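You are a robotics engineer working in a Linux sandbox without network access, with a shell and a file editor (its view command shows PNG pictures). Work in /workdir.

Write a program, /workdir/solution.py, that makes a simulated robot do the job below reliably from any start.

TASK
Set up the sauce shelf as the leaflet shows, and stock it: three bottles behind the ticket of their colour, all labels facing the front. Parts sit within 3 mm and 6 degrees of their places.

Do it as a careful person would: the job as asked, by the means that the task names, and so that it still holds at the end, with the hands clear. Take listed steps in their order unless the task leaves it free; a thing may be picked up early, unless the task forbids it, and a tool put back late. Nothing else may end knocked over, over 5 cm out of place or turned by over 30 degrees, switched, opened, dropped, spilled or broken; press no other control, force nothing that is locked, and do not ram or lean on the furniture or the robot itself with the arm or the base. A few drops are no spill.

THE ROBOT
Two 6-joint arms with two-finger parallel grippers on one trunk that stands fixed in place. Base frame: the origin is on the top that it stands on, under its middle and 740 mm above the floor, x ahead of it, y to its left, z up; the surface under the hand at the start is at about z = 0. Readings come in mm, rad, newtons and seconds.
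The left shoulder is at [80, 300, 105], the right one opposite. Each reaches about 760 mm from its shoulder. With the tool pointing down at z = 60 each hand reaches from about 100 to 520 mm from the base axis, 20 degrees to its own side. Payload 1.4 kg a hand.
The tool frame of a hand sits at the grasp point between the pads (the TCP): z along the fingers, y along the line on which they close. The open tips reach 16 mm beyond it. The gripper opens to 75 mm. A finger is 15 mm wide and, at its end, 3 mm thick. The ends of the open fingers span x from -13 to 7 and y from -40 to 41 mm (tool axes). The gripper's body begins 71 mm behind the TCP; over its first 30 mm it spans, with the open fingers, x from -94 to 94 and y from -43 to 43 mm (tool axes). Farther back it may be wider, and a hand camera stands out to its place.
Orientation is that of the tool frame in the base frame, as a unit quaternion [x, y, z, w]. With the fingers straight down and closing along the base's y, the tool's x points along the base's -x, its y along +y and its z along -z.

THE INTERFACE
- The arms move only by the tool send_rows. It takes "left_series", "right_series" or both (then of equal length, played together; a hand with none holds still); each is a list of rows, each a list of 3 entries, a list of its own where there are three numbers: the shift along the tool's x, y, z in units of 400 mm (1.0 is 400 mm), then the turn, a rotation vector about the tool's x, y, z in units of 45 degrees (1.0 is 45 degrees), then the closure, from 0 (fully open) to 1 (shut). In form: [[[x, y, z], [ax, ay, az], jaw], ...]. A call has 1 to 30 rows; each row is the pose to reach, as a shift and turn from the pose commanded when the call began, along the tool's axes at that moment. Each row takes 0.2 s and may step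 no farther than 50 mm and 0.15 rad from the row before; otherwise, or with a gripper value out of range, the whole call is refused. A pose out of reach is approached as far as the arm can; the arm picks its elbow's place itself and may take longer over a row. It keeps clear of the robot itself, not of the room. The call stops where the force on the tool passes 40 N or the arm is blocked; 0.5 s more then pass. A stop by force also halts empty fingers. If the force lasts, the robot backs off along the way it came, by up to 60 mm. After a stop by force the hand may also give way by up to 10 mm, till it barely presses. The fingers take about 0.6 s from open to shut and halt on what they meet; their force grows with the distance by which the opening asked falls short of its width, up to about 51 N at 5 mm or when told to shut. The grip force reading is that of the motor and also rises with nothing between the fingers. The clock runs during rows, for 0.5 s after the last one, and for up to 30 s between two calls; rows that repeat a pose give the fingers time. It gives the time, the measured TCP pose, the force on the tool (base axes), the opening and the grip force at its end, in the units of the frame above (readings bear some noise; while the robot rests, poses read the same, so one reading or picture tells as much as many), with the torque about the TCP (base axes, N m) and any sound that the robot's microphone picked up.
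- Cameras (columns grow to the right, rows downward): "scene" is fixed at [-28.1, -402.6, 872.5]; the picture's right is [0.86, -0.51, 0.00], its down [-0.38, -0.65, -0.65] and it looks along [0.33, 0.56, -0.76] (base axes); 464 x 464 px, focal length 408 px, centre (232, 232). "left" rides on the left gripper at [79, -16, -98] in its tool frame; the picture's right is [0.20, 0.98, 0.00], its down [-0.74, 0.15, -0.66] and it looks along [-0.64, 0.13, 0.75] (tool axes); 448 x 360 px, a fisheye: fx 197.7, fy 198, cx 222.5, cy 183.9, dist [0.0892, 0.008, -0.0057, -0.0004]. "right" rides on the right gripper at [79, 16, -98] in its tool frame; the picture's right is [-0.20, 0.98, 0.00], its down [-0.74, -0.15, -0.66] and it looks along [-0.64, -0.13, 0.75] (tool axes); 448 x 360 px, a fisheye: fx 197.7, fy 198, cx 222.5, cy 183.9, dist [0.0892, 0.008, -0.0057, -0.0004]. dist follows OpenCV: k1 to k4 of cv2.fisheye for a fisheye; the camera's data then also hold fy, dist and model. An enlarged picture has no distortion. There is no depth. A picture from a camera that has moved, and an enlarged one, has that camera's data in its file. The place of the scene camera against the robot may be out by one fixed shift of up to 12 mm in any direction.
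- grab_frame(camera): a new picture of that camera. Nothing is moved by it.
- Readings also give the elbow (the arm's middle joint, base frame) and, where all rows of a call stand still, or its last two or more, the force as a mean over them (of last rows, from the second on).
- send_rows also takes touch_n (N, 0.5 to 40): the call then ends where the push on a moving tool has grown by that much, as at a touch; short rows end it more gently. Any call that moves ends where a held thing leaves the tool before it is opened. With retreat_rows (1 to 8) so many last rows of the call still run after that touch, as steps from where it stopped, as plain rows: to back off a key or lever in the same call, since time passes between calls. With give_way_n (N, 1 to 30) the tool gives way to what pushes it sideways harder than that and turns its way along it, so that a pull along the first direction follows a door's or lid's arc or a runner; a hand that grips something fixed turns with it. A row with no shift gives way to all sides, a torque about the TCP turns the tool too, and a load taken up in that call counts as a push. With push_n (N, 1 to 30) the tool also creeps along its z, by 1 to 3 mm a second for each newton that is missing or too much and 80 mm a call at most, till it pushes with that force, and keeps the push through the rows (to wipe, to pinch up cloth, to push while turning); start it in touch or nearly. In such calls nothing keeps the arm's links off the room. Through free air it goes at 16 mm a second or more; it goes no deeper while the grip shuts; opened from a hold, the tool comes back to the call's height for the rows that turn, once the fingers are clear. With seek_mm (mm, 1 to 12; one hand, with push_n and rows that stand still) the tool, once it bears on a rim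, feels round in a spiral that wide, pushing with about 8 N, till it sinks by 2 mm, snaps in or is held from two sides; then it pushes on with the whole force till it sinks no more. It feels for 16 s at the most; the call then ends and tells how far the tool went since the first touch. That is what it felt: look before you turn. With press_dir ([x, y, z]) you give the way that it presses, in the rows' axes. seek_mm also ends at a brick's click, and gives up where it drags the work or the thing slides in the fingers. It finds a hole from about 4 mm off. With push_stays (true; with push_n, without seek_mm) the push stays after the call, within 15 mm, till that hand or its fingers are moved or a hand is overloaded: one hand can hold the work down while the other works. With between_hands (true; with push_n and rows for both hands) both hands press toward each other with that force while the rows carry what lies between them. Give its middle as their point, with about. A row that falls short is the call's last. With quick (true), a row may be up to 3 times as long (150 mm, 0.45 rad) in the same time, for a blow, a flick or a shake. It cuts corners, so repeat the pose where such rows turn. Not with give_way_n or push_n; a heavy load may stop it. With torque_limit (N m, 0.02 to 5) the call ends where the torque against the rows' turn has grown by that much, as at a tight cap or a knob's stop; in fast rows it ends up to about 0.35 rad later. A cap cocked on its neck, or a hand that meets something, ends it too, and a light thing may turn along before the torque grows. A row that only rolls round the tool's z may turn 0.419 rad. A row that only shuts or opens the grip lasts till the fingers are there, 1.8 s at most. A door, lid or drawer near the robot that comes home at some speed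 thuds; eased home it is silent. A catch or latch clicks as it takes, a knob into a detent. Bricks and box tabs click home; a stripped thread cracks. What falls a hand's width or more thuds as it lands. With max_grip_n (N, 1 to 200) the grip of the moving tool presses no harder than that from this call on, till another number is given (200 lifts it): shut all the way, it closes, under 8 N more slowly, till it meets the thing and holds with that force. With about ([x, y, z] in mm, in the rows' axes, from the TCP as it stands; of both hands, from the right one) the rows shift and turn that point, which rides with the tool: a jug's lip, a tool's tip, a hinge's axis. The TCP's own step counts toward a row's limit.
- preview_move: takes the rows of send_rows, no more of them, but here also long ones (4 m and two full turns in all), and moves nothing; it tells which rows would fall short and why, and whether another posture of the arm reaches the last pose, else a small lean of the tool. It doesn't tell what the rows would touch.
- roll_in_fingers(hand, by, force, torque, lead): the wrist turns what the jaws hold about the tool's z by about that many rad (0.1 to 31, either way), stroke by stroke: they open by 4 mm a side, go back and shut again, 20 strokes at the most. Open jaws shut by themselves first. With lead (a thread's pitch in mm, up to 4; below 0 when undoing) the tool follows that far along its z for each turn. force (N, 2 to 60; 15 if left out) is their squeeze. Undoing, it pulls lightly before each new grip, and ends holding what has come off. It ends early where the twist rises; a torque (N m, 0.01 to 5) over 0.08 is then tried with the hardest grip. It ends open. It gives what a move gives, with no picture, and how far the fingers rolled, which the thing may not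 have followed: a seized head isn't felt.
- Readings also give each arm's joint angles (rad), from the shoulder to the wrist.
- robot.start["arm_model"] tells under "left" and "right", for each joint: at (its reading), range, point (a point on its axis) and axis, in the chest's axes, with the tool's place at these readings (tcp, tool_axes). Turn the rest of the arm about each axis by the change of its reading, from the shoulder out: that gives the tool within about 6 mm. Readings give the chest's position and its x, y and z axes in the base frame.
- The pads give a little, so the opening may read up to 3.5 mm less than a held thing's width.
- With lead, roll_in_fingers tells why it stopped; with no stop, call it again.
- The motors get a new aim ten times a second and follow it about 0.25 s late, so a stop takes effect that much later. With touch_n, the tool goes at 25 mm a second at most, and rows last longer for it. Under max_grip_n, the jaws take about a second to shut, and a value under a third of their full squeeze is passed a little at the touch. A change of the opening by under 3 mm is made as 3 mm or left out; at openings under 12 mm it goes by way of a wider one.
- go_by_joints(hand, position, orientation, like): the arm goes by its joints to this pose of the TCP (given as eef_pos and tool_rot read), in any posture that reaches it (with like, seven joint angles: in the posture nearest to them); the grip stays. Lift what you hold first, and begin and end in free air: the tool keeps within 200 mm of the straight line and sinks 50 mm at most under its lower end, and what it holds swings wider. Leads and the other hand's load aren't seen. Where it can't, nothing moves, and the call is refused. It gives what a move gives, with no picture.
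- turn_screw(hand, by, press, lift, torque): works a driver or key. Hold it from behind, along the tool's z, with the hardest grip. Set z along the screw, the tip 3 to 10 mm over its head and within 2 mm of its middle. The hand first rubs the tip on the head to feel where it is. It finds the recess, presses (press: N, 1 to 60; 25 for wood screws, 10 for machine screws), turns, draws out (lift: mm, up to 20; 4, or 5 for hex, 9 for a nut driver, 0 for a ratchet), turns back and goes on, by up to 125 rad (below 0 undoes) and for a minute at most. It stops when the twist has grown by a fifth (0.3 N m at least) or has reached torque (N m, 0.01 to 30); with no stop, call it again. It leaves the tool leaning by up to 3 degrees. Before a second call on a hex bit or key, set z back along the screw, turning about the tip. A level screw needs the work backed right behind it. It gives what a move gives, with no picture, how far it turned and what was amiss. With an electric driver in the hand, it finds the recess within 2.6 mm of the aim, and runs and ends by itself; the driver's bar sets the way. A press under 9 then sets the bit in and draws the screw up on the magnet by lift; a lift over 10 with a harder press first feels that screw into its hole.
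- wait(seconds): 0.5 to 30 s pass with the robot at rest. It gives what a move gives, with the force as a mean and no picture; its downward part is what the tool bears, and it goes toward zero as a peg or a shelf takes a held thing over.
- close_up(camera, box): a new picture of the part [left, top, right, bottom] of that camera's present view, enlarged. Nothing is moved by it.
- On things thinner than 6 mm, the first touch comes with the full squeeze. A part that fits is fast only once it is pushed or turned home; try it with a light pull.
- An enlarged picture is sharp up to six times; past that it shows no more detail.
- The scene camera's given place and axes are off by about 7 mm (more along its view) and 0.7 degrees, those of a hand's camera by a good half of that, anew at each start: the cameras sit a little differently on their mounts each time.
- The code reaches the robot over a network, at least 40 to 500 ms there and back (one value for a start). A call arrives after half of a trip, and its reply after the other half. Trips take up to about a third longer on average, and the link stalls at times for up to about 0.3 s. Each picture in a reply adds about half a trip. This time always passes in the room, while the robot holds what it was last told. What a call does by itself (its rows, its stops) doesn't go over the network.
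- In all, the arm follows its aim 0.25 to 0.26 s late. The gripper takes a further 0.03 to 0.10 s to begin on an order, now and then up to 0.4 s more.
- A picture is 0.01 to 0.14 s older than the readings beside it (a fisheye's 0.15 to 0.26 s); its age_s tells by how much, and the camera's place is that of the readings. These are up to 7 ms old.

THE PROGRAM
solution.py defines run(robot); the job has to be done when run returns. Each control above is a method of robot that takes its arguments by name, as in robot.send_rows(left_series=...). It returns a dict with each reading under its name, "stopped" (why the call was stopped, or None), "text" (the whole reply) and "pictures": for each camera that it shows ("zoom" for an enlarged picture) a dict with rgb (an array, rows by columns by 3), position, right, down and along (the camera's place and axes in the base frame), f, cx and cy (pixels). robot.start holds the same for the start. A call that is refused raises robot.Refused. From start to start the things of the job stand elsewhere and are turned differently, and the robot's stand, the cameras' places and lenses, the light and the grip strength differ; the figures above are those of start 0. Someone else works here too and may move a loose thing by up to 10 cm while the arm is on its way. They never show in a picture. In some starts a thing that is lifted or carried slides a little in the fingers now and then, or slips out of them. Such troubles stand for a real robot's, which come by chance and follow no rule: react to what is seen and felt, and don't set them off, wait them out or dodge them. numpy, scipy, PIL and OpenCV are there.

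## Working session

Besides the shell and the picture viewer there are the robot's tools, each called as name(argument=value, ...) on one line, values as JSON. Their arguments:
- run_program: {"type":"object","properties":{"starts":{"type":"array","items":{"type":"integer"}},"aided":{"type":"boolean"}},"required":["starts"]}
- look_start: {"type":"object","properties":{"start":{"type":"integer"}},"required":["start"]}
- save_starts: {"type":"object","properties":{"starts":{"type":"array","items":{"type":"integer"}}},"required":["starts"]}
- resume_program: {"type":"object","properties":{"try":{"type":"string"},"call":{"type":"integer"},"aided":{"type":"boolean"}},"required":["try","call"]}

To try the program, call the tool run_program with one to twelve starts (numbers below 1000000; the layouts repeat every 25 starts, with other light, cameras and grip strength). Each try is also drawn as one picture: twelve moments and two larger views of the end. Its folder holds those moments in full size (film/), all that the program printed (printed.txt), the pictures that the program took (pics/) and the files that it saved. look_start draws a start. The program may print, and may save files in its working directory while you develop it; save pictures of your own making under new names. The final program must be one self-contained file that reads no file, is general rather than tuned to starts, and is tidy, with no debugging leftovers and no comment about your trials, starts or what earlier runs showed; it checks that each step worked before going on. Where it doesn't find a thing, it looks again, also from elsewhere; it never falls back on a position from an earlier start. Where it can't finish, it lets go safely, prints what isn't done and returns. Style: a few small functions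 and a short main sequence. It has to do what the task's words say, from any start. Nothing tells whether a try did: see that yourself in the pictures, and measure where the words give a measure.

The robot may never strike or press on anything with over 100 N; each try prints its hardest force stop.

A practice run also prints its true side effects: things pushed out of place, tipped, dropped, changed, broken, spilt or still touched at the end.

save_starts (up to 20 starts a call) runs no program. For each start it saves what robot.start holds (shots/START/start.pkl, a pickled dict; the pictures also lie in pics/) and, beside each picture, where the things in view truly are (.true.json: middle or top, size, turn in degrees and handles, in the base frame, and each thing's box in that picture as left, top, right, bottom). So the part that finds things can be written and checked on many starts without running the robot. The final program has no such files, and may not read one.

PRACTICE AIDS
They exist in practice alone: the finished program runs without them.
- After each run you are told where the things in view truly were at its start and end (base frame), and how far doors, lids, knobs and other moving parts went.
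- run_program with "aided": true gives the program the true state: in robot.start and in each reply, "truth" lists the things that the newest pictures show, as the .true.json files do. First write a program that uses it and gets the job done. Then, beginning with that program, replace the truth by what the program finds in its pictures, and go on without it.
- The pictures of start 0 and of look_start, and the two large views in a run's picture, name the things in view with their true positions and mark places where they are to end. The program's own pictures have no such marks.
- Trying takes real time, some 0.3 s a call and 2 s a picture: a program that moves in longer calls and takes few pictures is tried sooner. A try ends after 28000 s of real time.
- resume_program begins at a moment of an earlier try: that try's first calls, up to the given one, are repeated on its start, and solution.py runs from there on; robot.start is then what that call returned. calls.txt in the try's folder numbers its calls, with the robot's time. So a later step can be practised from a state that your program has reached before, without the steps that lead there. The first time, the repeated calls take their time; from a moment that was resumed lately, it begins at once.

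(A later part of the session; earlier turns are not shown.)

View /workdir/tmp/a.png

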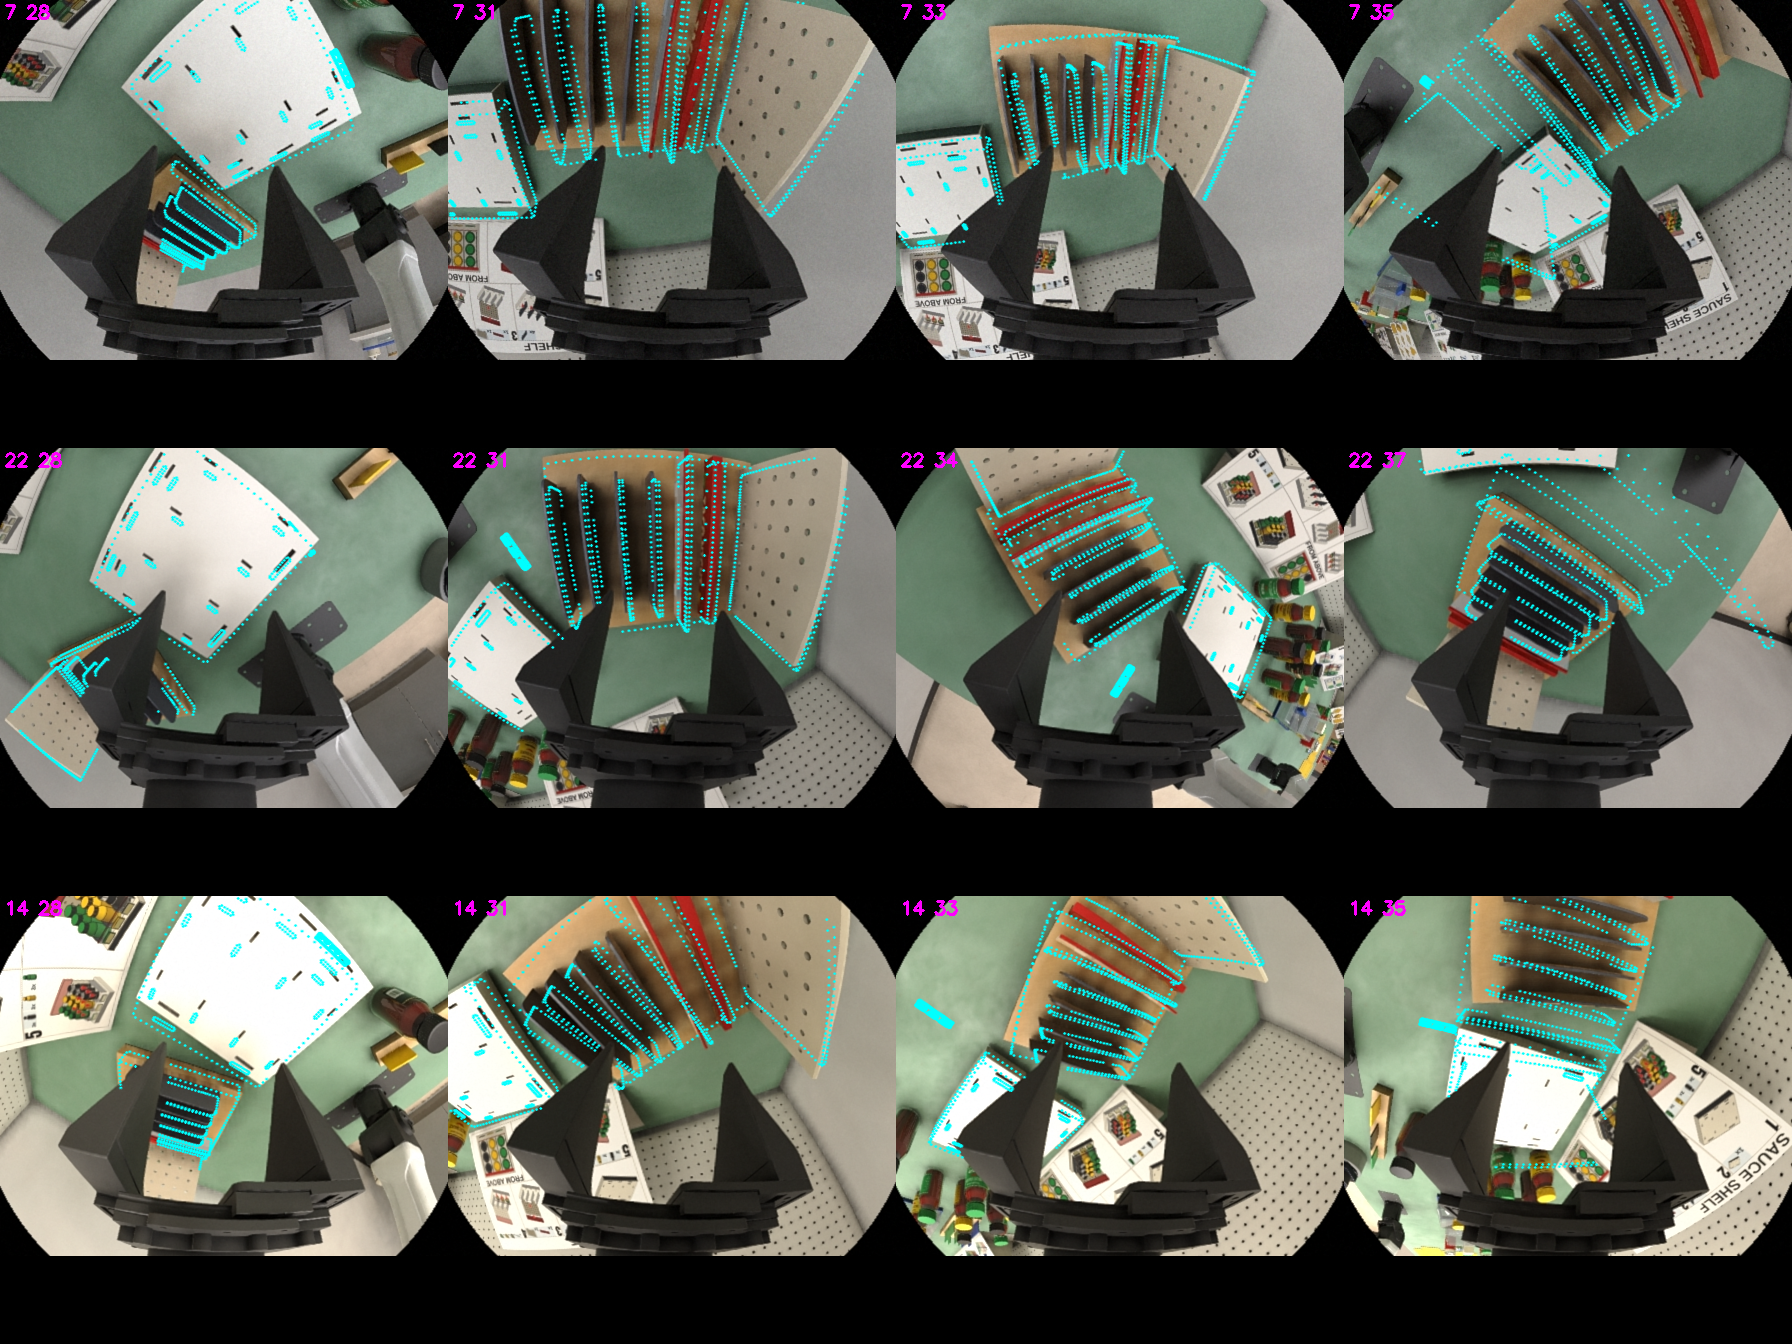

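```bash
cd /workdir && wc -l src/*.py && cat src/geo.py src/shapes.py
```

```text
   70 src/belief.py
  186 src/body.py
  157 src/geo.py
  137 src/motion.py
  123 src/room.py
  144 src/shapes.py
  252 src/sight.py
  125 src/survey.py
 1194 total
import contextlib
import itertools
from collections import namedtuple

import cv2
import numpy as np
from scipy.sparse import csr_matrix
from scipy.sparse.csgraph import dijkstra
from scipy.spatial.transform import Rotation

rad = np.radians


def turn(axis, angle):
    """Rotation matrices about base axis 0, 1 or 2; the angle may be an array."""
    angle = np.asarray(angle, float)
    out = np.zeros(angle.shape + (3, 3))
    i, j = (axis + 1) % 3, (axis + 2) % 3
    out[..., axis, axis] = 1
    out[..., i, i] = out[..., j, j] = np.cos(angle)
    out[..., j, i] = np.sin(angle)
    out[..., i, j] = -np.sin(angle)
    return out


def pose(p=(0, 0, 0), R=np.eye(3)):
    p, R = np.asarray(p, float), np.asarray(R, float)
    T = np.zeros(np.broadcast_shapes(p.shape[:-1], R.shape[:-2]) + (4, 4))
    T[..., :3, :3], T[..., :3, 3], T[..., 3, 3] = R, p, 1
    return T


def flat(x, y, yaw, z=0.0):
    return pose((x, y, z), turn(2, yaw))


def inv(T):
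    Rt = np.swapaxes(T[..., :3, :3], -1, -2)
    return pose(-(Rt @ T[..., :3, 3:])[..., 0], Rt)


def carry(T, points):
    return np.asarray(points, float) @ np.swapaxes(T[..., :3, :3], -1, -2) + T[..., None, :3, 3]


def at(T, point):
    return T[..., :3, :3] @ np.asarray(point, float) + T[..., :3, 3]


def twist(x):
    return pose(x[:3], Rotation.from_rotvec(x[3:6]).as_matrix())


def untwist(T):
    return np.r_[T[:3, 3], Rotation.from_matrix(T[:3, :3]).as_rotvec()]


def yaw_of(T):
    return np.arctan2(T[..., 1, 0], T[..., 0, 0])


def wrap(angle):
    return (angle + np.pi) % (2 * np.pi) - np.pi


def norm(v):
    return np.sqrt(np.einsum("...i,...i", v, v))


def ramp(value, zero, one):
    return np.clip((value - zero) / (one - zero), 0, 1)


def raised(T, height):
    return pose((0, 0, height)) @ T


def small_steps(T, others, size):
    """Twists, in the axes of T and per unit of size, to poses that are very near T."""
    D = inv(T) @ others
    return np.vstack([D[:, :3, 3].T, D[:, 2, 1], D[:, 0, 2], D[:, 1, 0]]) / size


def adjoint(T):
    """Turns a twist in the axes of T into one in the axes that T is given in."""
    out = np.zeros((6, 6))
    out[:3, :3] = out[3:, 3:] = T[:3, :3]
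    out[:3, 3:] = np.cross(T[:3, 3], T[:3, :3].T).T
    return out


DOWN = np.diag([-1.0, 1.0, -1.0])
BASE = {"left": np.array([60.0, 300.0, 0.0]), "right": np.array([60.0, -300.0, 0.0])}
SHOULDER = np.array([20.0, 0.0, 105.0])
UPPER, FORE, WRIST = 264.0, np.array([245.0, 0.0, 60.0]), 74.0
TCP_FROM_WRIST = np.array([44.0, 0.0, 166.3])
LOW = np.array([-2.58, -1.535, 0.035, -1.535, -1.535, -2.059])
HIGH = np.array([2.58, 2.059, 3.054, 1.535, 1.535, 2.059])


def joints_of(side, read):
    s = -1 if side == "left" else 1
    return np.array([s * read[0], read[1], read[3], read[4], s * (np.pi / 2 - read[5]), -s * read[6]])


def joints_to(side, q):
    s = -1 if side == "left" else 1
    return [s * q[0], q[1], 0.0, q[2], q[3], np.pi / 2 - s * q[4], -s * q[5]]


def chain(side, q):
    """Tool pose and the points of shoulder, elbow, wrist pitch, wrist centre and wrist motor."""
    q = np.asarray(q, float)
    pan = turn(2, q[..., 0])
    pitch = pan @ turn(1, q[..., 1] + q[..., 2] + q[..., 3] - np.pi)
    shoulder = BASE[side] + pan @ SHOULDER
    elbow = shoulder + (pan @ turn(1, q[..., 1]))[..., 2] * UPPER
    fore = elbow + pan @ turn(1, q[..., 1] + q[..., 2] - np.pi / 2) @ FORE
    wrist = fore - pitch[..., 2] * WRIST
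    R = pitch @ turn(0, q[..., 4]) @ turn(2, q[..., 5]) @ DOWN
    points = np.stack([shoulder, elbow, fore, wrist, wrist + 68 * pitch[..., 0]], -2)
    return pose(wrist + R @ TCP_FROM_WRIST, R), points


def fk(side, q):
    return chain(side, q)[0]


def jacobian(side, q):
    """Twist of the tool, in its own axes, per radian of each joint."""
    return small_steps(fk(side, q), fk(side, q + 1e-5 * np.eye(6)), 1e-5)


def ik(side, T):
    """Joint angles for tool poses, and how far (rad) they stay from the arm's limits."""
    R = T[..., :3, :3]
    w = T[..., :3, 3] - R @ TCP_FROM_WRIST - BASE[side]
    pan = np.arctan2(w[..., 1], w[..., 0])
    M = turn(2, -pan) @ R @ DOWN
    pitch = np.arctan2(M[..., 0, 2], M[..., 2, 2])
    yaw = -np.arcsin(np.clip(M[..., 1, 2], -1, 1))
    roll = np.arctan2(M[..., 1, 0], M[..., 1, 1])
    r = np.hypot(w[..., 0], w[..., 1]) - SHOULDER[0] + WRIST * np.sin(pitch)
    z = w[..., 2] - SHOULDER[2] + WRIST * np.cos(pitch)
    fore = np.linalg.norm(FORE)
    c = (r * r + z * z - UPPER ** 2 - fore ** 2) / (2 * UPPER * fore)
    bend = np.arccos(np.clip(c, -1, 1))
    lift = np.arctan2(r, z) - np.arctan2(fore * np.sin(bend), UPPER + fore * np.cos(bend))
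    elbow = bend + np.arctan2(FORE[2], FORE[0])
    q = np.stack([pan, lift, elbow, pitch + np.pi - lift - elbow, yaw, roll], -1)
    margin = np.minimum(q - LOW, HIGH - q).min(-1)
    return q, np.minimum(margin, np.where(c < 1, 0.5 * (bend - 0.3), 0.85 - c))


def tool_axes(heading, lean):
    """Fingers down, leaning ahead along the heading; the camera is behind them."""
    return turn(2, heading) @ turn(1, -np.asarray(lean, float)) @ DOWN
from geo import *

# A shape has boxes (middle, half size, corner radius) that fill it, samples of its edges
# (point, direction, two face normals, kind) and spots (point, colour, weight) of known colour.
Shape = namedtuple("Shape", "name boxes edges spots")
SHARP, SMOOTH, RIM = 0, 1, 2
WHITE, WOOD, RED, DARK, GREEN, YELLOW, BENCH, HOLE = range(8)
UP = np.array([0.0, 0.0, 1.0])


def box(low, high, radius=0.0):
    return [*np.add(low, high) / 2, *np.subtract(high, low) / 2, radius]


def spots(colour, weight, xs, ys, zs):
    points = list(itertools.product(xs, ys, zs))
    return [[*p, colour, weight / len(points)] for p in points]


def edge(a, b, n1, n2, kind, step):
    length = norm(b - a)
    count = max(1, round(length / step))
    return [[*(a + (b - a) * (i + 0.5) / count), *(b - a) / length, *n1, *n2, kind] for i in range(count)]


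def prism(corners, low, high, step, axes=np.eye(3)):
    """Edges of an anticlockwise outline that is drawn out along the third of the axes."""
    points, along = np.asarray(corners, float) @ axes[:2], axes[2]
    sides = np.roll(points, -1, 0) - points
    normals = np.cross(sides / norm(sides)[:, None], along)
    rows = []
    for a, side, n, before in zip(points, sides, normals, np.roll(normals, 1, 0)):
        rows += edge(a + low * along, a + side + low * along, n, -along, SHARP, step)
        rows += edge(a + high * along, a + side + high * along, n, along, SHARP, step)
        if np.cross(before, n) @ along > 0:
            kind = SMOOTH if before @ n > 0.8 else SHARP
            rows += edge(a + low * along, a + high * along, before, n, kind, min(step, (high - low) / 2))
    return rows


def rectangle(x0, y0, x1, y1):
    return [(x0, y0), (x1, y0), (x1, y1), (x0, y1)]


def arc(x, y, radius, angles):
    return [(x + radius * np.cos(a), y + radius * np.sin(a)) for a in rad(angles)]


def slotted(name, x, y0, y1, top, slots, colours):
    """A block with slots (x, y, length, width) in its top."""
    edges = prism(rectangle(-x, y0, x, y1), 0, top, 9)
    for sx, sy, length, width in slots:
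        rim = np.c_[rectangle(sx - length / 2, sy - width / 2, sx + length / 2, sy + width / 2), [top] * 4]
        for a, b in zip(rim, np.roll(rim, -1, 0)):
            edges += edge(a, b, UP, np.cross(b - a, UP) / norm(b - a), RIM, max(3.5, norm(b - a) / 10))
    return Shape(name, np.array([box((-x, y0, 0), (x, y1, top))]), np.array(edges), np.array(colours))


UPRIGHT = np.array([[1.0, 0, 0], [0, 0, 1], [0, -1, 0]])


def plate(name, half, thick, height, tabs, tab_half, tab, colours, corner=0.0, rail=0.0):
    """An upright plate; its origin is in the middle of the edge that it rests on."""
    foot = [(x + dx * tab_half, -dz * tab) for x in tabs for dx, dz in ((-1, 0), (-1, 1), (1, 1), (1, 0))]
    top = [(half, height - rail), (-half, height - rail)]
    if corner:
        top = arc(half - corner, height - corner, corner, [0, 22, 45, 68, 90])
        top += [(-x, z) for x, z in top[::-1]]
    edges = prism([(-half, 0)] + foot + [(half, 0)] + top, -thick / 2, thick / 2, min(6, half / 8), UPRIGHT)
    edges = [e for e in edges if (e[2] > 3 - tab or not tab) and not (rail and e[2] >= height - rail)]
    if rail:
        edges += prism(rectangle(-half, height - rail, half, height), -2, 2, 6, UPRIGHT)
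    boxes = [box((-half, -thick / 2, 0), (half, thick / 2, height))]
    boxes += [box((x - tab_half, -thick / 2, -tab), (x + tab_half, thick / 2, 0)) for x in tabs]
    return Shape(name, np.array(boxes), np.array(edges), np.array(colours))


def ticket(name, colour):
    colours = spots(colour, 1, (-18, -6, 6, 18), [0], [31]) + spots(WHITE, 0.5, (-17, -11), [-1.5], [20, 24])
    return plate(name + " ticket", 24, 3, 32, [0], 12, 14, colours)


def bottle(name, colour):
    around = np.arange(0, 360, 12)
    body = [e for e in prism(arc(0, 0, 25, around), 6, 72, 6) if e[12] == SMOOTH]
    edges = body + prism(arc(0, 0, CAP_RADIUS, around), 100, 118, 4.5)
    colours = spots(colour, 1, (-11, 0, 11), (-11, 0, 11), [118]) + spots(RED, 0.3, [0], [0], (70, 78))
    colours += [[x, y, 118, colour, -0.08] for x, y in arc(0, 0, 30, np.arange(0, 360, 30))]
    boxes = [box((-25, -25, 0), (25, 25, 90), 25), box((-21.5, -21.5, 90), (21.5, 21.5, 118), 21.5)]
    return Shape(name + " bottle", np.array(boxes), np.array(edges), np.array(colours))


def leaflet():
    slope = pose(R=turn(0, -LEAFLET_LEAN))
    edges = prism(rectangle(-210, 0, 210, 297), -1, 1, 15, UPRIGHT @ slope[:3, :3].T)
    printed = spots(WHITE, 1, np.linspace(-200, 200, 9), [0], (10, 135, 288))
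    printed += spots(WHITE, 0.5, (-200, -100, 48, 200), [0], (40, 100, 170))
    printed += spots(GREEN, 0.2, [92], [0], (45, 70, 95)) + spots(YELLOW, 0.2, [124], [0], (45, 70, 95))
    colours = [[*at(slope, s[:3]), *s[3:]] for s in printed]
    colours += spots(WHITE, -1, np.linspace(-200, 200, 9), [-14], [0])
    colours += spots(BENCH, 0.3, (-228, 228), (5, 25), [0])
    steps = np.linspace(0, 297, 11)[:, None] * slope[:3, 2]
    boxes = [box((-212, a[1], 0), (212, 200, b[2])) for a, b in zip(steps, steps[1:])]
    return Shape("leaflet", np.array(boxes), np.array(edges), np.array(colours))


CAP_RADIUS, LEAFLET_LEAN = 21.3, rad(35)
DECK_TOP, RACK_TOP, HOLDER_TOP, POCKET = 36.0, 33.0, 21.0, 25.0
LANES = {"green": -64.0, "yellow": 0.0, "black": 64.0}
HUES = {"green": GREEN, "yellow": YELLOW, "black": DARK}
DIVIDER_X, DIVIDER_Y, BOARD_Y, FENCE_Y, TICKET_Y = (-96.0, -32.0, 32.0, 96.0), 7.5, 88.7, -73.0, -92.3
ROWS_Y = (59.5, 7.5, -44.5)
IN_RACK = {"divider": (-112.0, -78.0, -44.0, -10.0), "fence": 24.5, "header": 65.5, "board": 109.5}
IN_HOLDER = (-78.0, 0.0, 78.0)

DECK_SLOTS = ([(x, DIVIDER_Y + y, 4, 15) for x in DIVIDER_X for y in (-50, 50)]
              + [(x, y, *size) for x in (-64, 64) for y, size in ((BOARD_Y, (33, 6)), (FENCE_Y, (17, 4)))]
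              + [(x, TICKET_Y, 25, 4) for x in LANES.values()])
DECK = slotted("deck", 110, -102.5, 102.5, DECK_TOP, DECK_SLOTS,
               spots(WHITE, 1, (-103, -50, 0, 50, 103), (-82, -20, 30, 96), [DECK_TOP])
               + spots(WHITE, -0.4, (-124, 124), (-80, -30, 30, 80), [DECK_TOP])
               + spots(WHITE, -0.4, (-90, -30, 30, 90), (-116, 116), [DECK_TOP])
               + [[x, y, DECK_TOP, HOLE, 0.06] for x, y, _, _ in DECK_SLOTS])
RACK = slotted("rack", 109.3, -126, 125, RACK_TOP,
               [(x, y, 15, 4) for x in (-50, 50) for y in IN_RACK["divider"]]
               + [(x, IN_RACK[part], *size) for x in (-64, 64) for part, size in (("fence", (17, 4)), ("board", (33, 6)))]
               + [(0, IN_RACK["header"], 205, 13)],
               spots(WOOD, 1, (-102, 102), (-118, -80, -40, 0, 88, 118), [RACK_TOP])
               + spots(WOOD, 0.3, (-50, 0, 50), [-120], [RACK_TOP])
               + spots(WOOD, -0.5, (-135, 135), (-110, -50, 10, 70), [16])
               + spots(WOOD, -0.3, (-80, 0, 80), [-150], [16]))
HOLDER = slotted("ticket holder", 113, -16, 16, HOLDER_TOP, [(x, 0, 25, 4) for x in IN_HOLDER],
                 spots(WOOD, 1, (-107, -45, -33, 33, 45, 107), (-9, 0, 9), [HOLDER_TOP])
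                 + spots(BENCH, 0.6, (-100, -39, 39, 100), (-40, 40), [10])
                 + spots(BENCH, 0.3, (-130, 130), [0], [10]))
DIVIDER = plate("divider", 76, 3, 44, (-50, 50), 7, 14, spots(DARK, 0.2, (-65, -30, 0, 30, 65), [0], (15, 35)), corner=10)
FENCE = plate("fence", 100, 3, 38, (-64, 64), 8, 14, spots(RED, 0.2, (-90, -45, 0, 45, 90), [0], [36]), rail=5)
BOARD = plate("board", 97, 5, 148, (-64, 64), 16, 26, spots(BENCH, -0.3, (-85, 0, 85), [0], (60, 135)))
HEADER = plate("header", 102, 12, 50, [], 0, 0, spots(RED, 0.5, (-92, -45, 0, 45, 92), [0], [48]))
TICKETS = {name: ticket(name, colour) for name, colour in HUES.items()}
ANY_TICKET = plate("ticket", 24, 3, 32, [0], 12, 14, spots(WOOD, -0.3, (-15, 0, 15), [0], [26]) + spots(BENCH, -0.3, (-15, 0, 15), [0], [26]))
BOTTLES = {name: bottle(name, colour) for name, colour in HUES.items()}
LEAFLET = leaflet()
WEIGHTS = {"divider": 0.3, "fence": 0.3, "board": 1.2, "header": 0.8, **{b.name: 2.5 for b in BOTTLES.values()}}
```

```bash
cd /workdir && cat src/belief.py src/sight.py
```

```text
from shapes import *


def spread(mm, degrees):
    return np.r_[np.broadcast_to(mm, 3), rad(np.broadcast_to(degrees, 3))]


class Belief:
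    """One Kalman filter for all that is uncertain: joint errors, camera mounts and the things' poses."""

    def __init__(self):
        self.x, self.P = np.zeros(0), np.zeros((0, 0))

    def add(self, sigma):
        part = slice(len(self.x), len(self.x) + len(sigma))
        self.x, self.P = np.pad(self.x, (0, len(sigma))), np.pad(self.P, (0, len(sigma)))
        self.fade(part, 0.0, sigma)
        return part

    def fade(self, part, keep, sigma):
        """Keeps this share of what is known of a part, and adds new doubt."""
        self.x[part] *= keep
        self.P[part] *= keep
        self.P[:, part] *= keep
        self.P[part, part] += np.diag(np.square(sigma))

    def between(self, viewer, thing):
        """The thing's pose in the viewer's frame, and its twist per unit of the state."""
        T = thing.T
        return inv(viewer.T) @ T, adjoint(inv(T)) @ (thing.screws() - viewer.screws())

    def update(self, viewer, thing, C, H, b):
        """Takes in a measurement: information H and gradient b of the pose near C."""
        start = self.x.copy()
        for _ in range(3):
            now, A = self.between(viewer, thing)
            off = untwist(inv(C) @ now) + A @ (start - self.x)
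            gain = self.P @ A.T @ np.linalg.inv(np.eye(6) + H @ A @ self.P @ A.T)
            self.x = start + gain @ (b - H @ off)
        self.P = self.P - gain @ H @ A @ self.P
        self.P = (self.P + self.P.T) / 2


class Frame:
    """A pose on a parent frame (None is the bench), with a correction kept in the belief."""

    def __init__(self, belief, parent, local, sigma, shape=None):
        self.belief, self.shape, self.part = belief, shape, belief.add(sigma)
        self.parent, self.local = parent, local

    def put(self, parent, local, sigma):
        self.parent, self.local = parent, local
        self.belief.fade(self.part, 0.0, sigma)

    def doubt(self, sigma):
        self.put(self.parent, self.on_parent, sigma)

    @property
    def on_parent(self):
        return self.local @ twist(self.belief.x[self.part])

    @property
    def T(self):
        return self.parent.T @ self.on_parent if self.parent else self.on_parent

    def screws(self):
        S = self.parent.screws() if self.parent else np.zeros((6, len(self.belief.x)))
        S[:, self.part] = adjoint(self.T)
        S[:3, self.part][:, :3] = (self.parent.T @ self.local if self.parent else self.local)[:3, :3]
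        return S
from belief import *

BENCH_COLOUR = np.array([0.5, 0.625, 0.55])


class Picture:
    """A picture with its lens; T is the best estimate of where it was taken from."""

    def __init__(self, data, camera):
        self.rgb, self.camera, self.T = np.asarray(data["rgb"]), camera, camera.T
        self.f = np.array([data["f"], data.get("fy", data["f"])])
        self.centre = np.array([data["cx"], data["cy"]]) - 0.5
        self.dist = data.get("dist")
        self.smooth = cv2.GaussianBlur(self.rgb.astype(np.float32), (0, 0), 0.5)
        self.clear = np.ones(self.rgb.shape[:2], np.uint8)
        if self.dist is not None:
            self.clear = cv2.circle(self.clear * 0, tuple(int(v) for v in self.centre), 226, 1, -1)
        self.clear[:2] = self.clear[-2:] = self.clear[:, :2] = self.clear[:, -2:] = 0

    def project(self, P):
        """Pixels of points in the camera's frame."""
        if self.dist is None:
            return np.clip(P[..., :2] / np.maximum(P[..., 2:], 1e-3) * self.f + self.centre, -9000, 9000)
        r = norm(P[..., :2]) + 1e-9
        angle = np.minimum(np.arctan2(r, P[..., 2]), 1.5)
        scale = angle * np.polyval([*self.dist[::-1], 1], angle * angle) / r
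        return P[..., :2] * scale[..., None] * self.f + self.centre

    def see(self, points):
        return self.project((points - self.T[:3, 3]) @ self.T[:3, :3])

    def mask(self, centres, radii):
        """Marks the hull of some spheres as hidden."""
        corners = np.array(list(itertools.product((-0.65, 0.65), repeat=3)))
        P = carry(inv(self.T), (centres[:, None] + radii[:, None, None] * corners).reshape(-1, 3))
        if (P[:, 2] > 15).any():
            hull = cv2.convexHull(self.project(P[P[:, 2] > 15]).astype(np.int32))
            cv2.fillConvexPoly(self.clear, hull, 0)

    def shows(self, uv):
        return sample(self.clear, uv, cv2.INTER_NEAREST) > 0

    def balanced(self):
        """Colours in which the deck is white, judged by the green of the bench."""
        rgb = cv2.GaussianBlur(self.rgb.astype(np.float32), (0, 0), 0.6)
        r, g, b = np.moveaxis(rgb + 4, 2, 0)
        bench = (g > 1.08 * r) & (g < 1.7 * r) & (g > 1.03 * b) & (g < 1.55 * b) & (g > 55)
        if bench.mean() > 0.08:
            self.camera.white = np.percentile(rgb[bench], 60, axis=0) / BENCH_COLOUR
        return rgb / self.camera.white.astype(np.float32)

    def colours(self):
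        """How well each pixel fits each of the colours that spots can have."""
        r, g, b = np.moveaxis(self.balanced() + 0.04, 2, 0)
        red, blue, top = np.log(r / g), np.log(b / g), np.maximum(np.maximum(r, g), b)
        plain = ramp(red, -0.16, -0.1) * ramp(red, 0.22, 0.14) * ramp(blue, -0.3, -0.18)
        around = cv2.morphologyEx(g, cv2.MORPH_CLOSE, np.ones((9, 9)))
        return [plain * ramp(g, 0.55, 0.7),
                ramp(red, 0.1, 0.18) * ramp(red, 0.65, 0.5) * ramp(blue, -0.15, -0.25) * ramp(blue, -1.0, -0.8),
                ramp(red, 0.45, 0.7),
                ramp(top, 0.55, 0.4) * ramp(abs(red), 0.35, 0.2) * ramp(abs(blue), 0.5, 0.3),
                ramp(red, -0.42, -0.6),
                ramp(blue, -0.7, -1.0) * ramp(red, 0.5, 0.35) * ramp(red, -0.3, -0.15),
                ramp(red, -0.08, -0.14) * ramp(red, -0.5, -0.38) * ramp(g, 0.22, 0.32),
                ramp(around - g, 0.05, 0.3) * ramp(around, 0.65, 0.8)]


def sample(image, uv, how=cv2.INTER_LINEAR):
    """Values of an image at an array of pixels."""
    rows = uv.reshape(-1 if uv.ndim > 2 else 1, uv.shape[-2], 2).astype(np.float32)
    if not rows.size:
        return np.zeros(uv.shape[:-1] + image.shape[2:])
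    return cv2.remap(image, rows, None, how).reshape(uv.shape[:-1] + image.shape[2:])


def behind(points, eye, T, boxes, margin):
    """Which points are hidden from the eye by boxes at pose T."""
    a = carry(inv(T), points)
    d = at(inv(T), eye) - a
    a = (a + d * (1.5 / norm(d))[:, None])[:, None] - boxes[:, :3]
    half = boxes[:, 3:6] + [margin, margin, min(margin, 0.0)] - np.outer(boxes[:, 6], [0.1, 0.1, 0])
    with np.errstate(divide="ignore", invalid="ignore"):
        t1, t2 = (-half - a) / d[:, None], (half - a) / d[:, None]
    enter, leave = np.minimum(t1, t2).max(2), np.maximum(t1, t2).min(2)
    return ((enter < leave) & (leave > 0) & (enter < 1)).any(1)


def edges_in_view(picture, things, C, around):
    """The things' edge samples that show from C; around holds all things' poses in that frame.

    A last column tells which of them are outlines, which are nearly always seen."""
    E = np.vstack([np.c_[carry(around[t], t.shape.edges[:, :3]),
                         (t.shape.edges[:, 3:12].reshape(-1, 3) @ around[t][:3, :3].T).reshape(-1, 9),
                         t.shape.edges[:, 12], np.full(len(t.shape.edges), i)] for i, t in enumerate(things)])
    eye = inv(C)[:3, 3]
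    to_eye = (eye - E[:, :3]) / norm(eye - E[:, :3])[:, None]
    first, second = (E[:, 6:9] * to_eye).sum(1), (E[:, 9:12] * to_eye).sum(1)
    seen = np.choose(E[:, 12].astype(int), [(first > 0) | (second > 0), first * second < 0, first > 0.2])
    seen &= (abs((E[:, 3:6] * to_eye).sum(1)) < 0.97) & picture.shows(picture.project(carry(C, E[:, :3])))
    for other, T in around.items():
        own = E[:, 13] == (things.index(other) if other in things else -1)
        for these, margin in ((seen & ~own, 1.0), (seen & own, -0.4 - other.shape.boxes[0, 6] / 5)):
            if these.any():
                seen[these] = ~behind(E[these, :3], eye, T, other.shape.boxes, margin)
    E[:, 13] = (first * second < 0) | (E[:, 12] == RIM)
    return E[seen]


def pixel_motion(picture, C, points):
    """Pixels of a thing's points, and how they move with its twist."""
    P = carry(C, points)
    uv = picture.project(P)
    shift = (picture.project(P[:, None] + 0.05 * C[:3, :3].T) - uv[:, None]).swapaxes(1, 2) / 0.05
    return uv, np.concatenate([shift, np.cross(points[:, None], shift)], 2)


def steps_across(picture, C, E, doubt):
    """For each edge sample, the colour steps near it: offsets, weights and their bright sides."""
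    uv, motion = pixel_motion(picture, C, E[:, :3])
    along = (motion[:, :, :3] @ E[:, 3:6, None])[..., 0]
    along /= norm(along)[:, None] + 1e-9
    across = along[:, ::-1] * [-1, 1]
    across *= np.sign(np.einsum("ni,nij,nj->n", across, motion[:, :, :3], E[:, 9:12]) + 1e-9)[:, None]
    J = np.einsum("ni,nij->nj", across, motion)
    reach = np.clip(3 * norm(J @ doubt), 2.0, 16.0)
    s = np.arange(-np.ceil(reach.max()) - 1.25, np.ceil(reach.max()) + 1.3, 0.5)
    line = uv[:, None] + s[:, None] * across[:, None]
    profile = np.log(sum(sample(picture.smooth, line + k * along[:, None]) for k in (-1, 0, 1)) / 3 + 20)
    step, s = profile[:, 3:] - profile[:, :-3], (s[3:] + s[:-3]) / 2
    bright = step.mean(2)
    size = np.sqrt(bright ** 2 + 3 * step.var(2))
    size = np.where(E[:, 12:13] == RIM, np.maximum(bright, 0), size)
    a, b, c = size[:, :-2], size[:, 1:-1], size[:, 2:]
    offset = s[1:-1] + 0.25 * (a - c) / np.minimum(a - 2 * b + c, -1e-6)
    peak = (b >= a) & (b > c) & (abs(s[1:-1]) < reach[:, None]) & picture.shows(line[:, 2:-3])
    weight = peak * ramp(b, 0.02, 0.12) * (0.6 + 0.4 * ramp(b, 0.1, 0.5))
    best = np.argsort(-weight, 1)[:, :4 if reach.max() > 4 else 2]
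    return J, *(np.take_along_axis(v, best, 1) for v in (offset * peak, weight, np.sign(bright[:, 1:-1])))


def root(covariance):
    values, vectors = np.linalg.eigh(covariance)
    return vectors * np.sqrt(np.maximum(values, 0))


def nearest_steps(predicted, offset, weight, width):
    """Gives each sample to the colour steps near its predicted offset: their weight and mean."""
    share = weight * np.exp(-0.5 * ((offset - predicted[..., None]) / width) ** 2)
    return share.max(-1), (share ** 2 * offset).sum(-1) / ((share ** 2).sum(-1) + 1e-12)


def best_shift(J, offset, weight, rng):
    """The shift, in units of its doubt, that lays the most samples on colour steps."""
    wide, trust = np.percentile(norm(J), 70), min(1.0, 50 / len(J))
    z = np.zeros((1, 6))
    if wide > 0.7:
        z = np.vstack([z, 1.2 * rng.standard_normal((int(min(900, 120 * wide ** 2)), 6))])
    for width, keep in zip(np.geomspace(max(wide / 2.5, 0.9), 0.55, 6), (40, 20, 12, 8, 4, 1)):
        w, s = nearest_steps(z @ J.T, offset, weight, width)
        best = np.argsort(0.3 * (z * z).sum(1) - trust * w.sum(1))[:keep]
        w, s = w[best] * trust / width ** 2, s[best]
        z = np.linalg.solve((J.T * w[:, None]) @ J + np.eye(6), ((w * s) @ J)[..., None])[..., 0]
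    return z[0]


Match = namedtuple("Match", "C H b count share")


def match_edges(picture, things, C, doubt, around, rng):
    """Fits the things' edges to the picture, starting at C; doubt is a root of its covariance."""
    E = edges_in_view(picture, things, C, around)
    if len(E) < 8:
        return Match(C, None, None, 0, 0.0)
    for _ in range(3):
        J, offset, weight, _ = steps_across(picture, C, E, doubt)
        C = C @ twist(doubt @ best_shift(J @ doubt, offset, weight, rng))
        wide = np.percentile(norm(J @ doubt), 70)
        doubt = doubt * min(1.0, max(0.35, 0.7 / wide))
        if wide < 1.0:
            break
    E = edges_in_view(picture, things, C, around)
    if len(E) < 8:
        return Match(C, None, None, 0, 0.0)
    J, offset, weight, bright = steps_across(picture, C, E, np.zeros((6, 6)))
    mm = norm(J[:, :3])
    w, s = nearest_steps(np.zeros(len(E)), offset, weight, np.hypot(0.6, 0.25 * mm)[:, None])
    share = np.average(w > 0.25, weights=0.3 + E[:, 13])
    w = w * min(1.0, 50 / len(E)) / (0.35 ** 2 + (0.15 * mm) ** 2)
    J = np.c_[J, np.take_along_axis(bright, abs(offset - s[:, None]).argmin(1)[:, None], 1)]
    H, b = (J.T * w) @ J, J.T @ (w * s)
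    glare = H[:6, 6] / (H[6, 6] + 0.25 ** -2)
    return Match(C, H[:6, :6] - np.outer(glare, H[6, :6]), b[:6] - glare * b[6], len(E), share)


def colour_score(maps, S, uv):
    return sum(sample(maps[int(c)], uv[..., S[:, 3] == c, :]) @ S[S[:, 3] == c, 4] for c in set(S[:, 3]))


def match_colours(picture, S, C, doubt, rng):
    """Narrows a wide doubt down by the colour spots S; returns the new pose and doubt."""
    maps = [m * picture.clear for m in picture.colours()]
    z, scatter = np.zeros(6), 1.3 * np.eye(6)
    for _ in range(7):
        uv, motion = pixel_motion(picture, C @ twist(doubt @ z), S[:, :3])
        blur = max(0.8, 0.2 * np.median(norm(motion @ doubt @ scatter)))
        blurred = {c: cv2.GaussianBlur(maps[int(c)], (0, 0), blur) for c in set(S[:, 3])}
        tries = rng.standard_normal((1500, 6)) @ scatter.T
        score = colour_score(blurred, S, uv + (tries @ (motion @ doubt).reshape(-1, 6).T).reshape(1500, -1, 2))
        best = tries[np.argsort(0.006 * ((z + tries) ** 2).sum(1) - score / abs(S[:, 4]).sum() * 2)[:60]]
        z, scatter = z + best.mean(0), root(np.cov(best.T) + 0.15 * scatter @ scatter.T)
    wide = np.median(norm(motion @ doubt))
    return C @ twist(doubt @ z), doubt * min(1.0, 3.0 / wide)


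def score_map(pictures, S, middle, span, yaws, cell):
    """How well the spots S fit the pictures at each yaw and each place of a square of the bench."""
    pad = int(norm(S[:, :2]).max() / cell) + 1
    size = int(2 * span / cell) + 1
    axis = (np.arange(size + 2 * pad) - pad) * cell - span
    grid = np.stack(np.meshgrid(middle[0] + axis, middle[1] + axis, [0.0], indexing="ij"), -1)[:, :, 0]
    levels = np.round(S[:, 2] / 6) * 6
    layers = {key: 0.0 for key in zip(levels, S[:, 3])}
    cover = {level: 0.4 for level in levels}
    for picture in pictures:
        maps = picture.colours()
        for level in cover:
            points = (grid + [0, 0, level]).astype(np.float32)
            uv, rays = picture.see(points), points - picture.T[:3, 3]
            seen = picture.shows(uv) * ramp(-rays[..., 2] / norm(rays), 0.15, 0.5)
            cover[level] = cover[level] + seen
            for colour in set(S[levels == level, 3]):
                layers[level, colour] = layers[level, colour] + seen * sample(maps[int(colour)], uv)
    layers = {key: cv2.GaussianBlur(np.float32(layer / cover[key[0]]), (0, 0), 0.7) for key, layer in layers.items()}
    scores = np.zeros((len(yaws), size, size), np.float32)
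    for score, yaw in zip(scores, yaws):
        shifts = np.round(carry(flat(0, 0, yaw), S[:, :3])[:, :2] / cell).astype(int) + pad
        for (i, j), level, spot in zip(shifts, levels, S):
            score += np.float32(spot[4]) * layers[level, spot[3]][i:i + size, j:j + size]
    return scores / S[S[:, 4] > 0, 4].sum(), grid[pad:-pad, pad:-pad]


def likely_places(pictures, S, middle, span, yaws, cell, count=1, apart=45.0, taken=None):
    """The best places for a thing with the spots S, as (score, pose); taken rules points out."""
    scores, grid = score_map(pictures, S, middle, span, yaws, cell)
    best, found = scores.max(0), []
    if taken:
        best[taken(grid.reshape(-1, 3)).reshape(best.shape)] = -9
    for _ in range(count):
        i, j = np.unravel_index(best.argmax(), best.shape)
        found.append((best[i, j], flat(*grid[i, j, :2], yaws[scores[:, i, j].argmax()])))
        best[norm(grid - grid[i, j]) < apart] = -9
    return found
```

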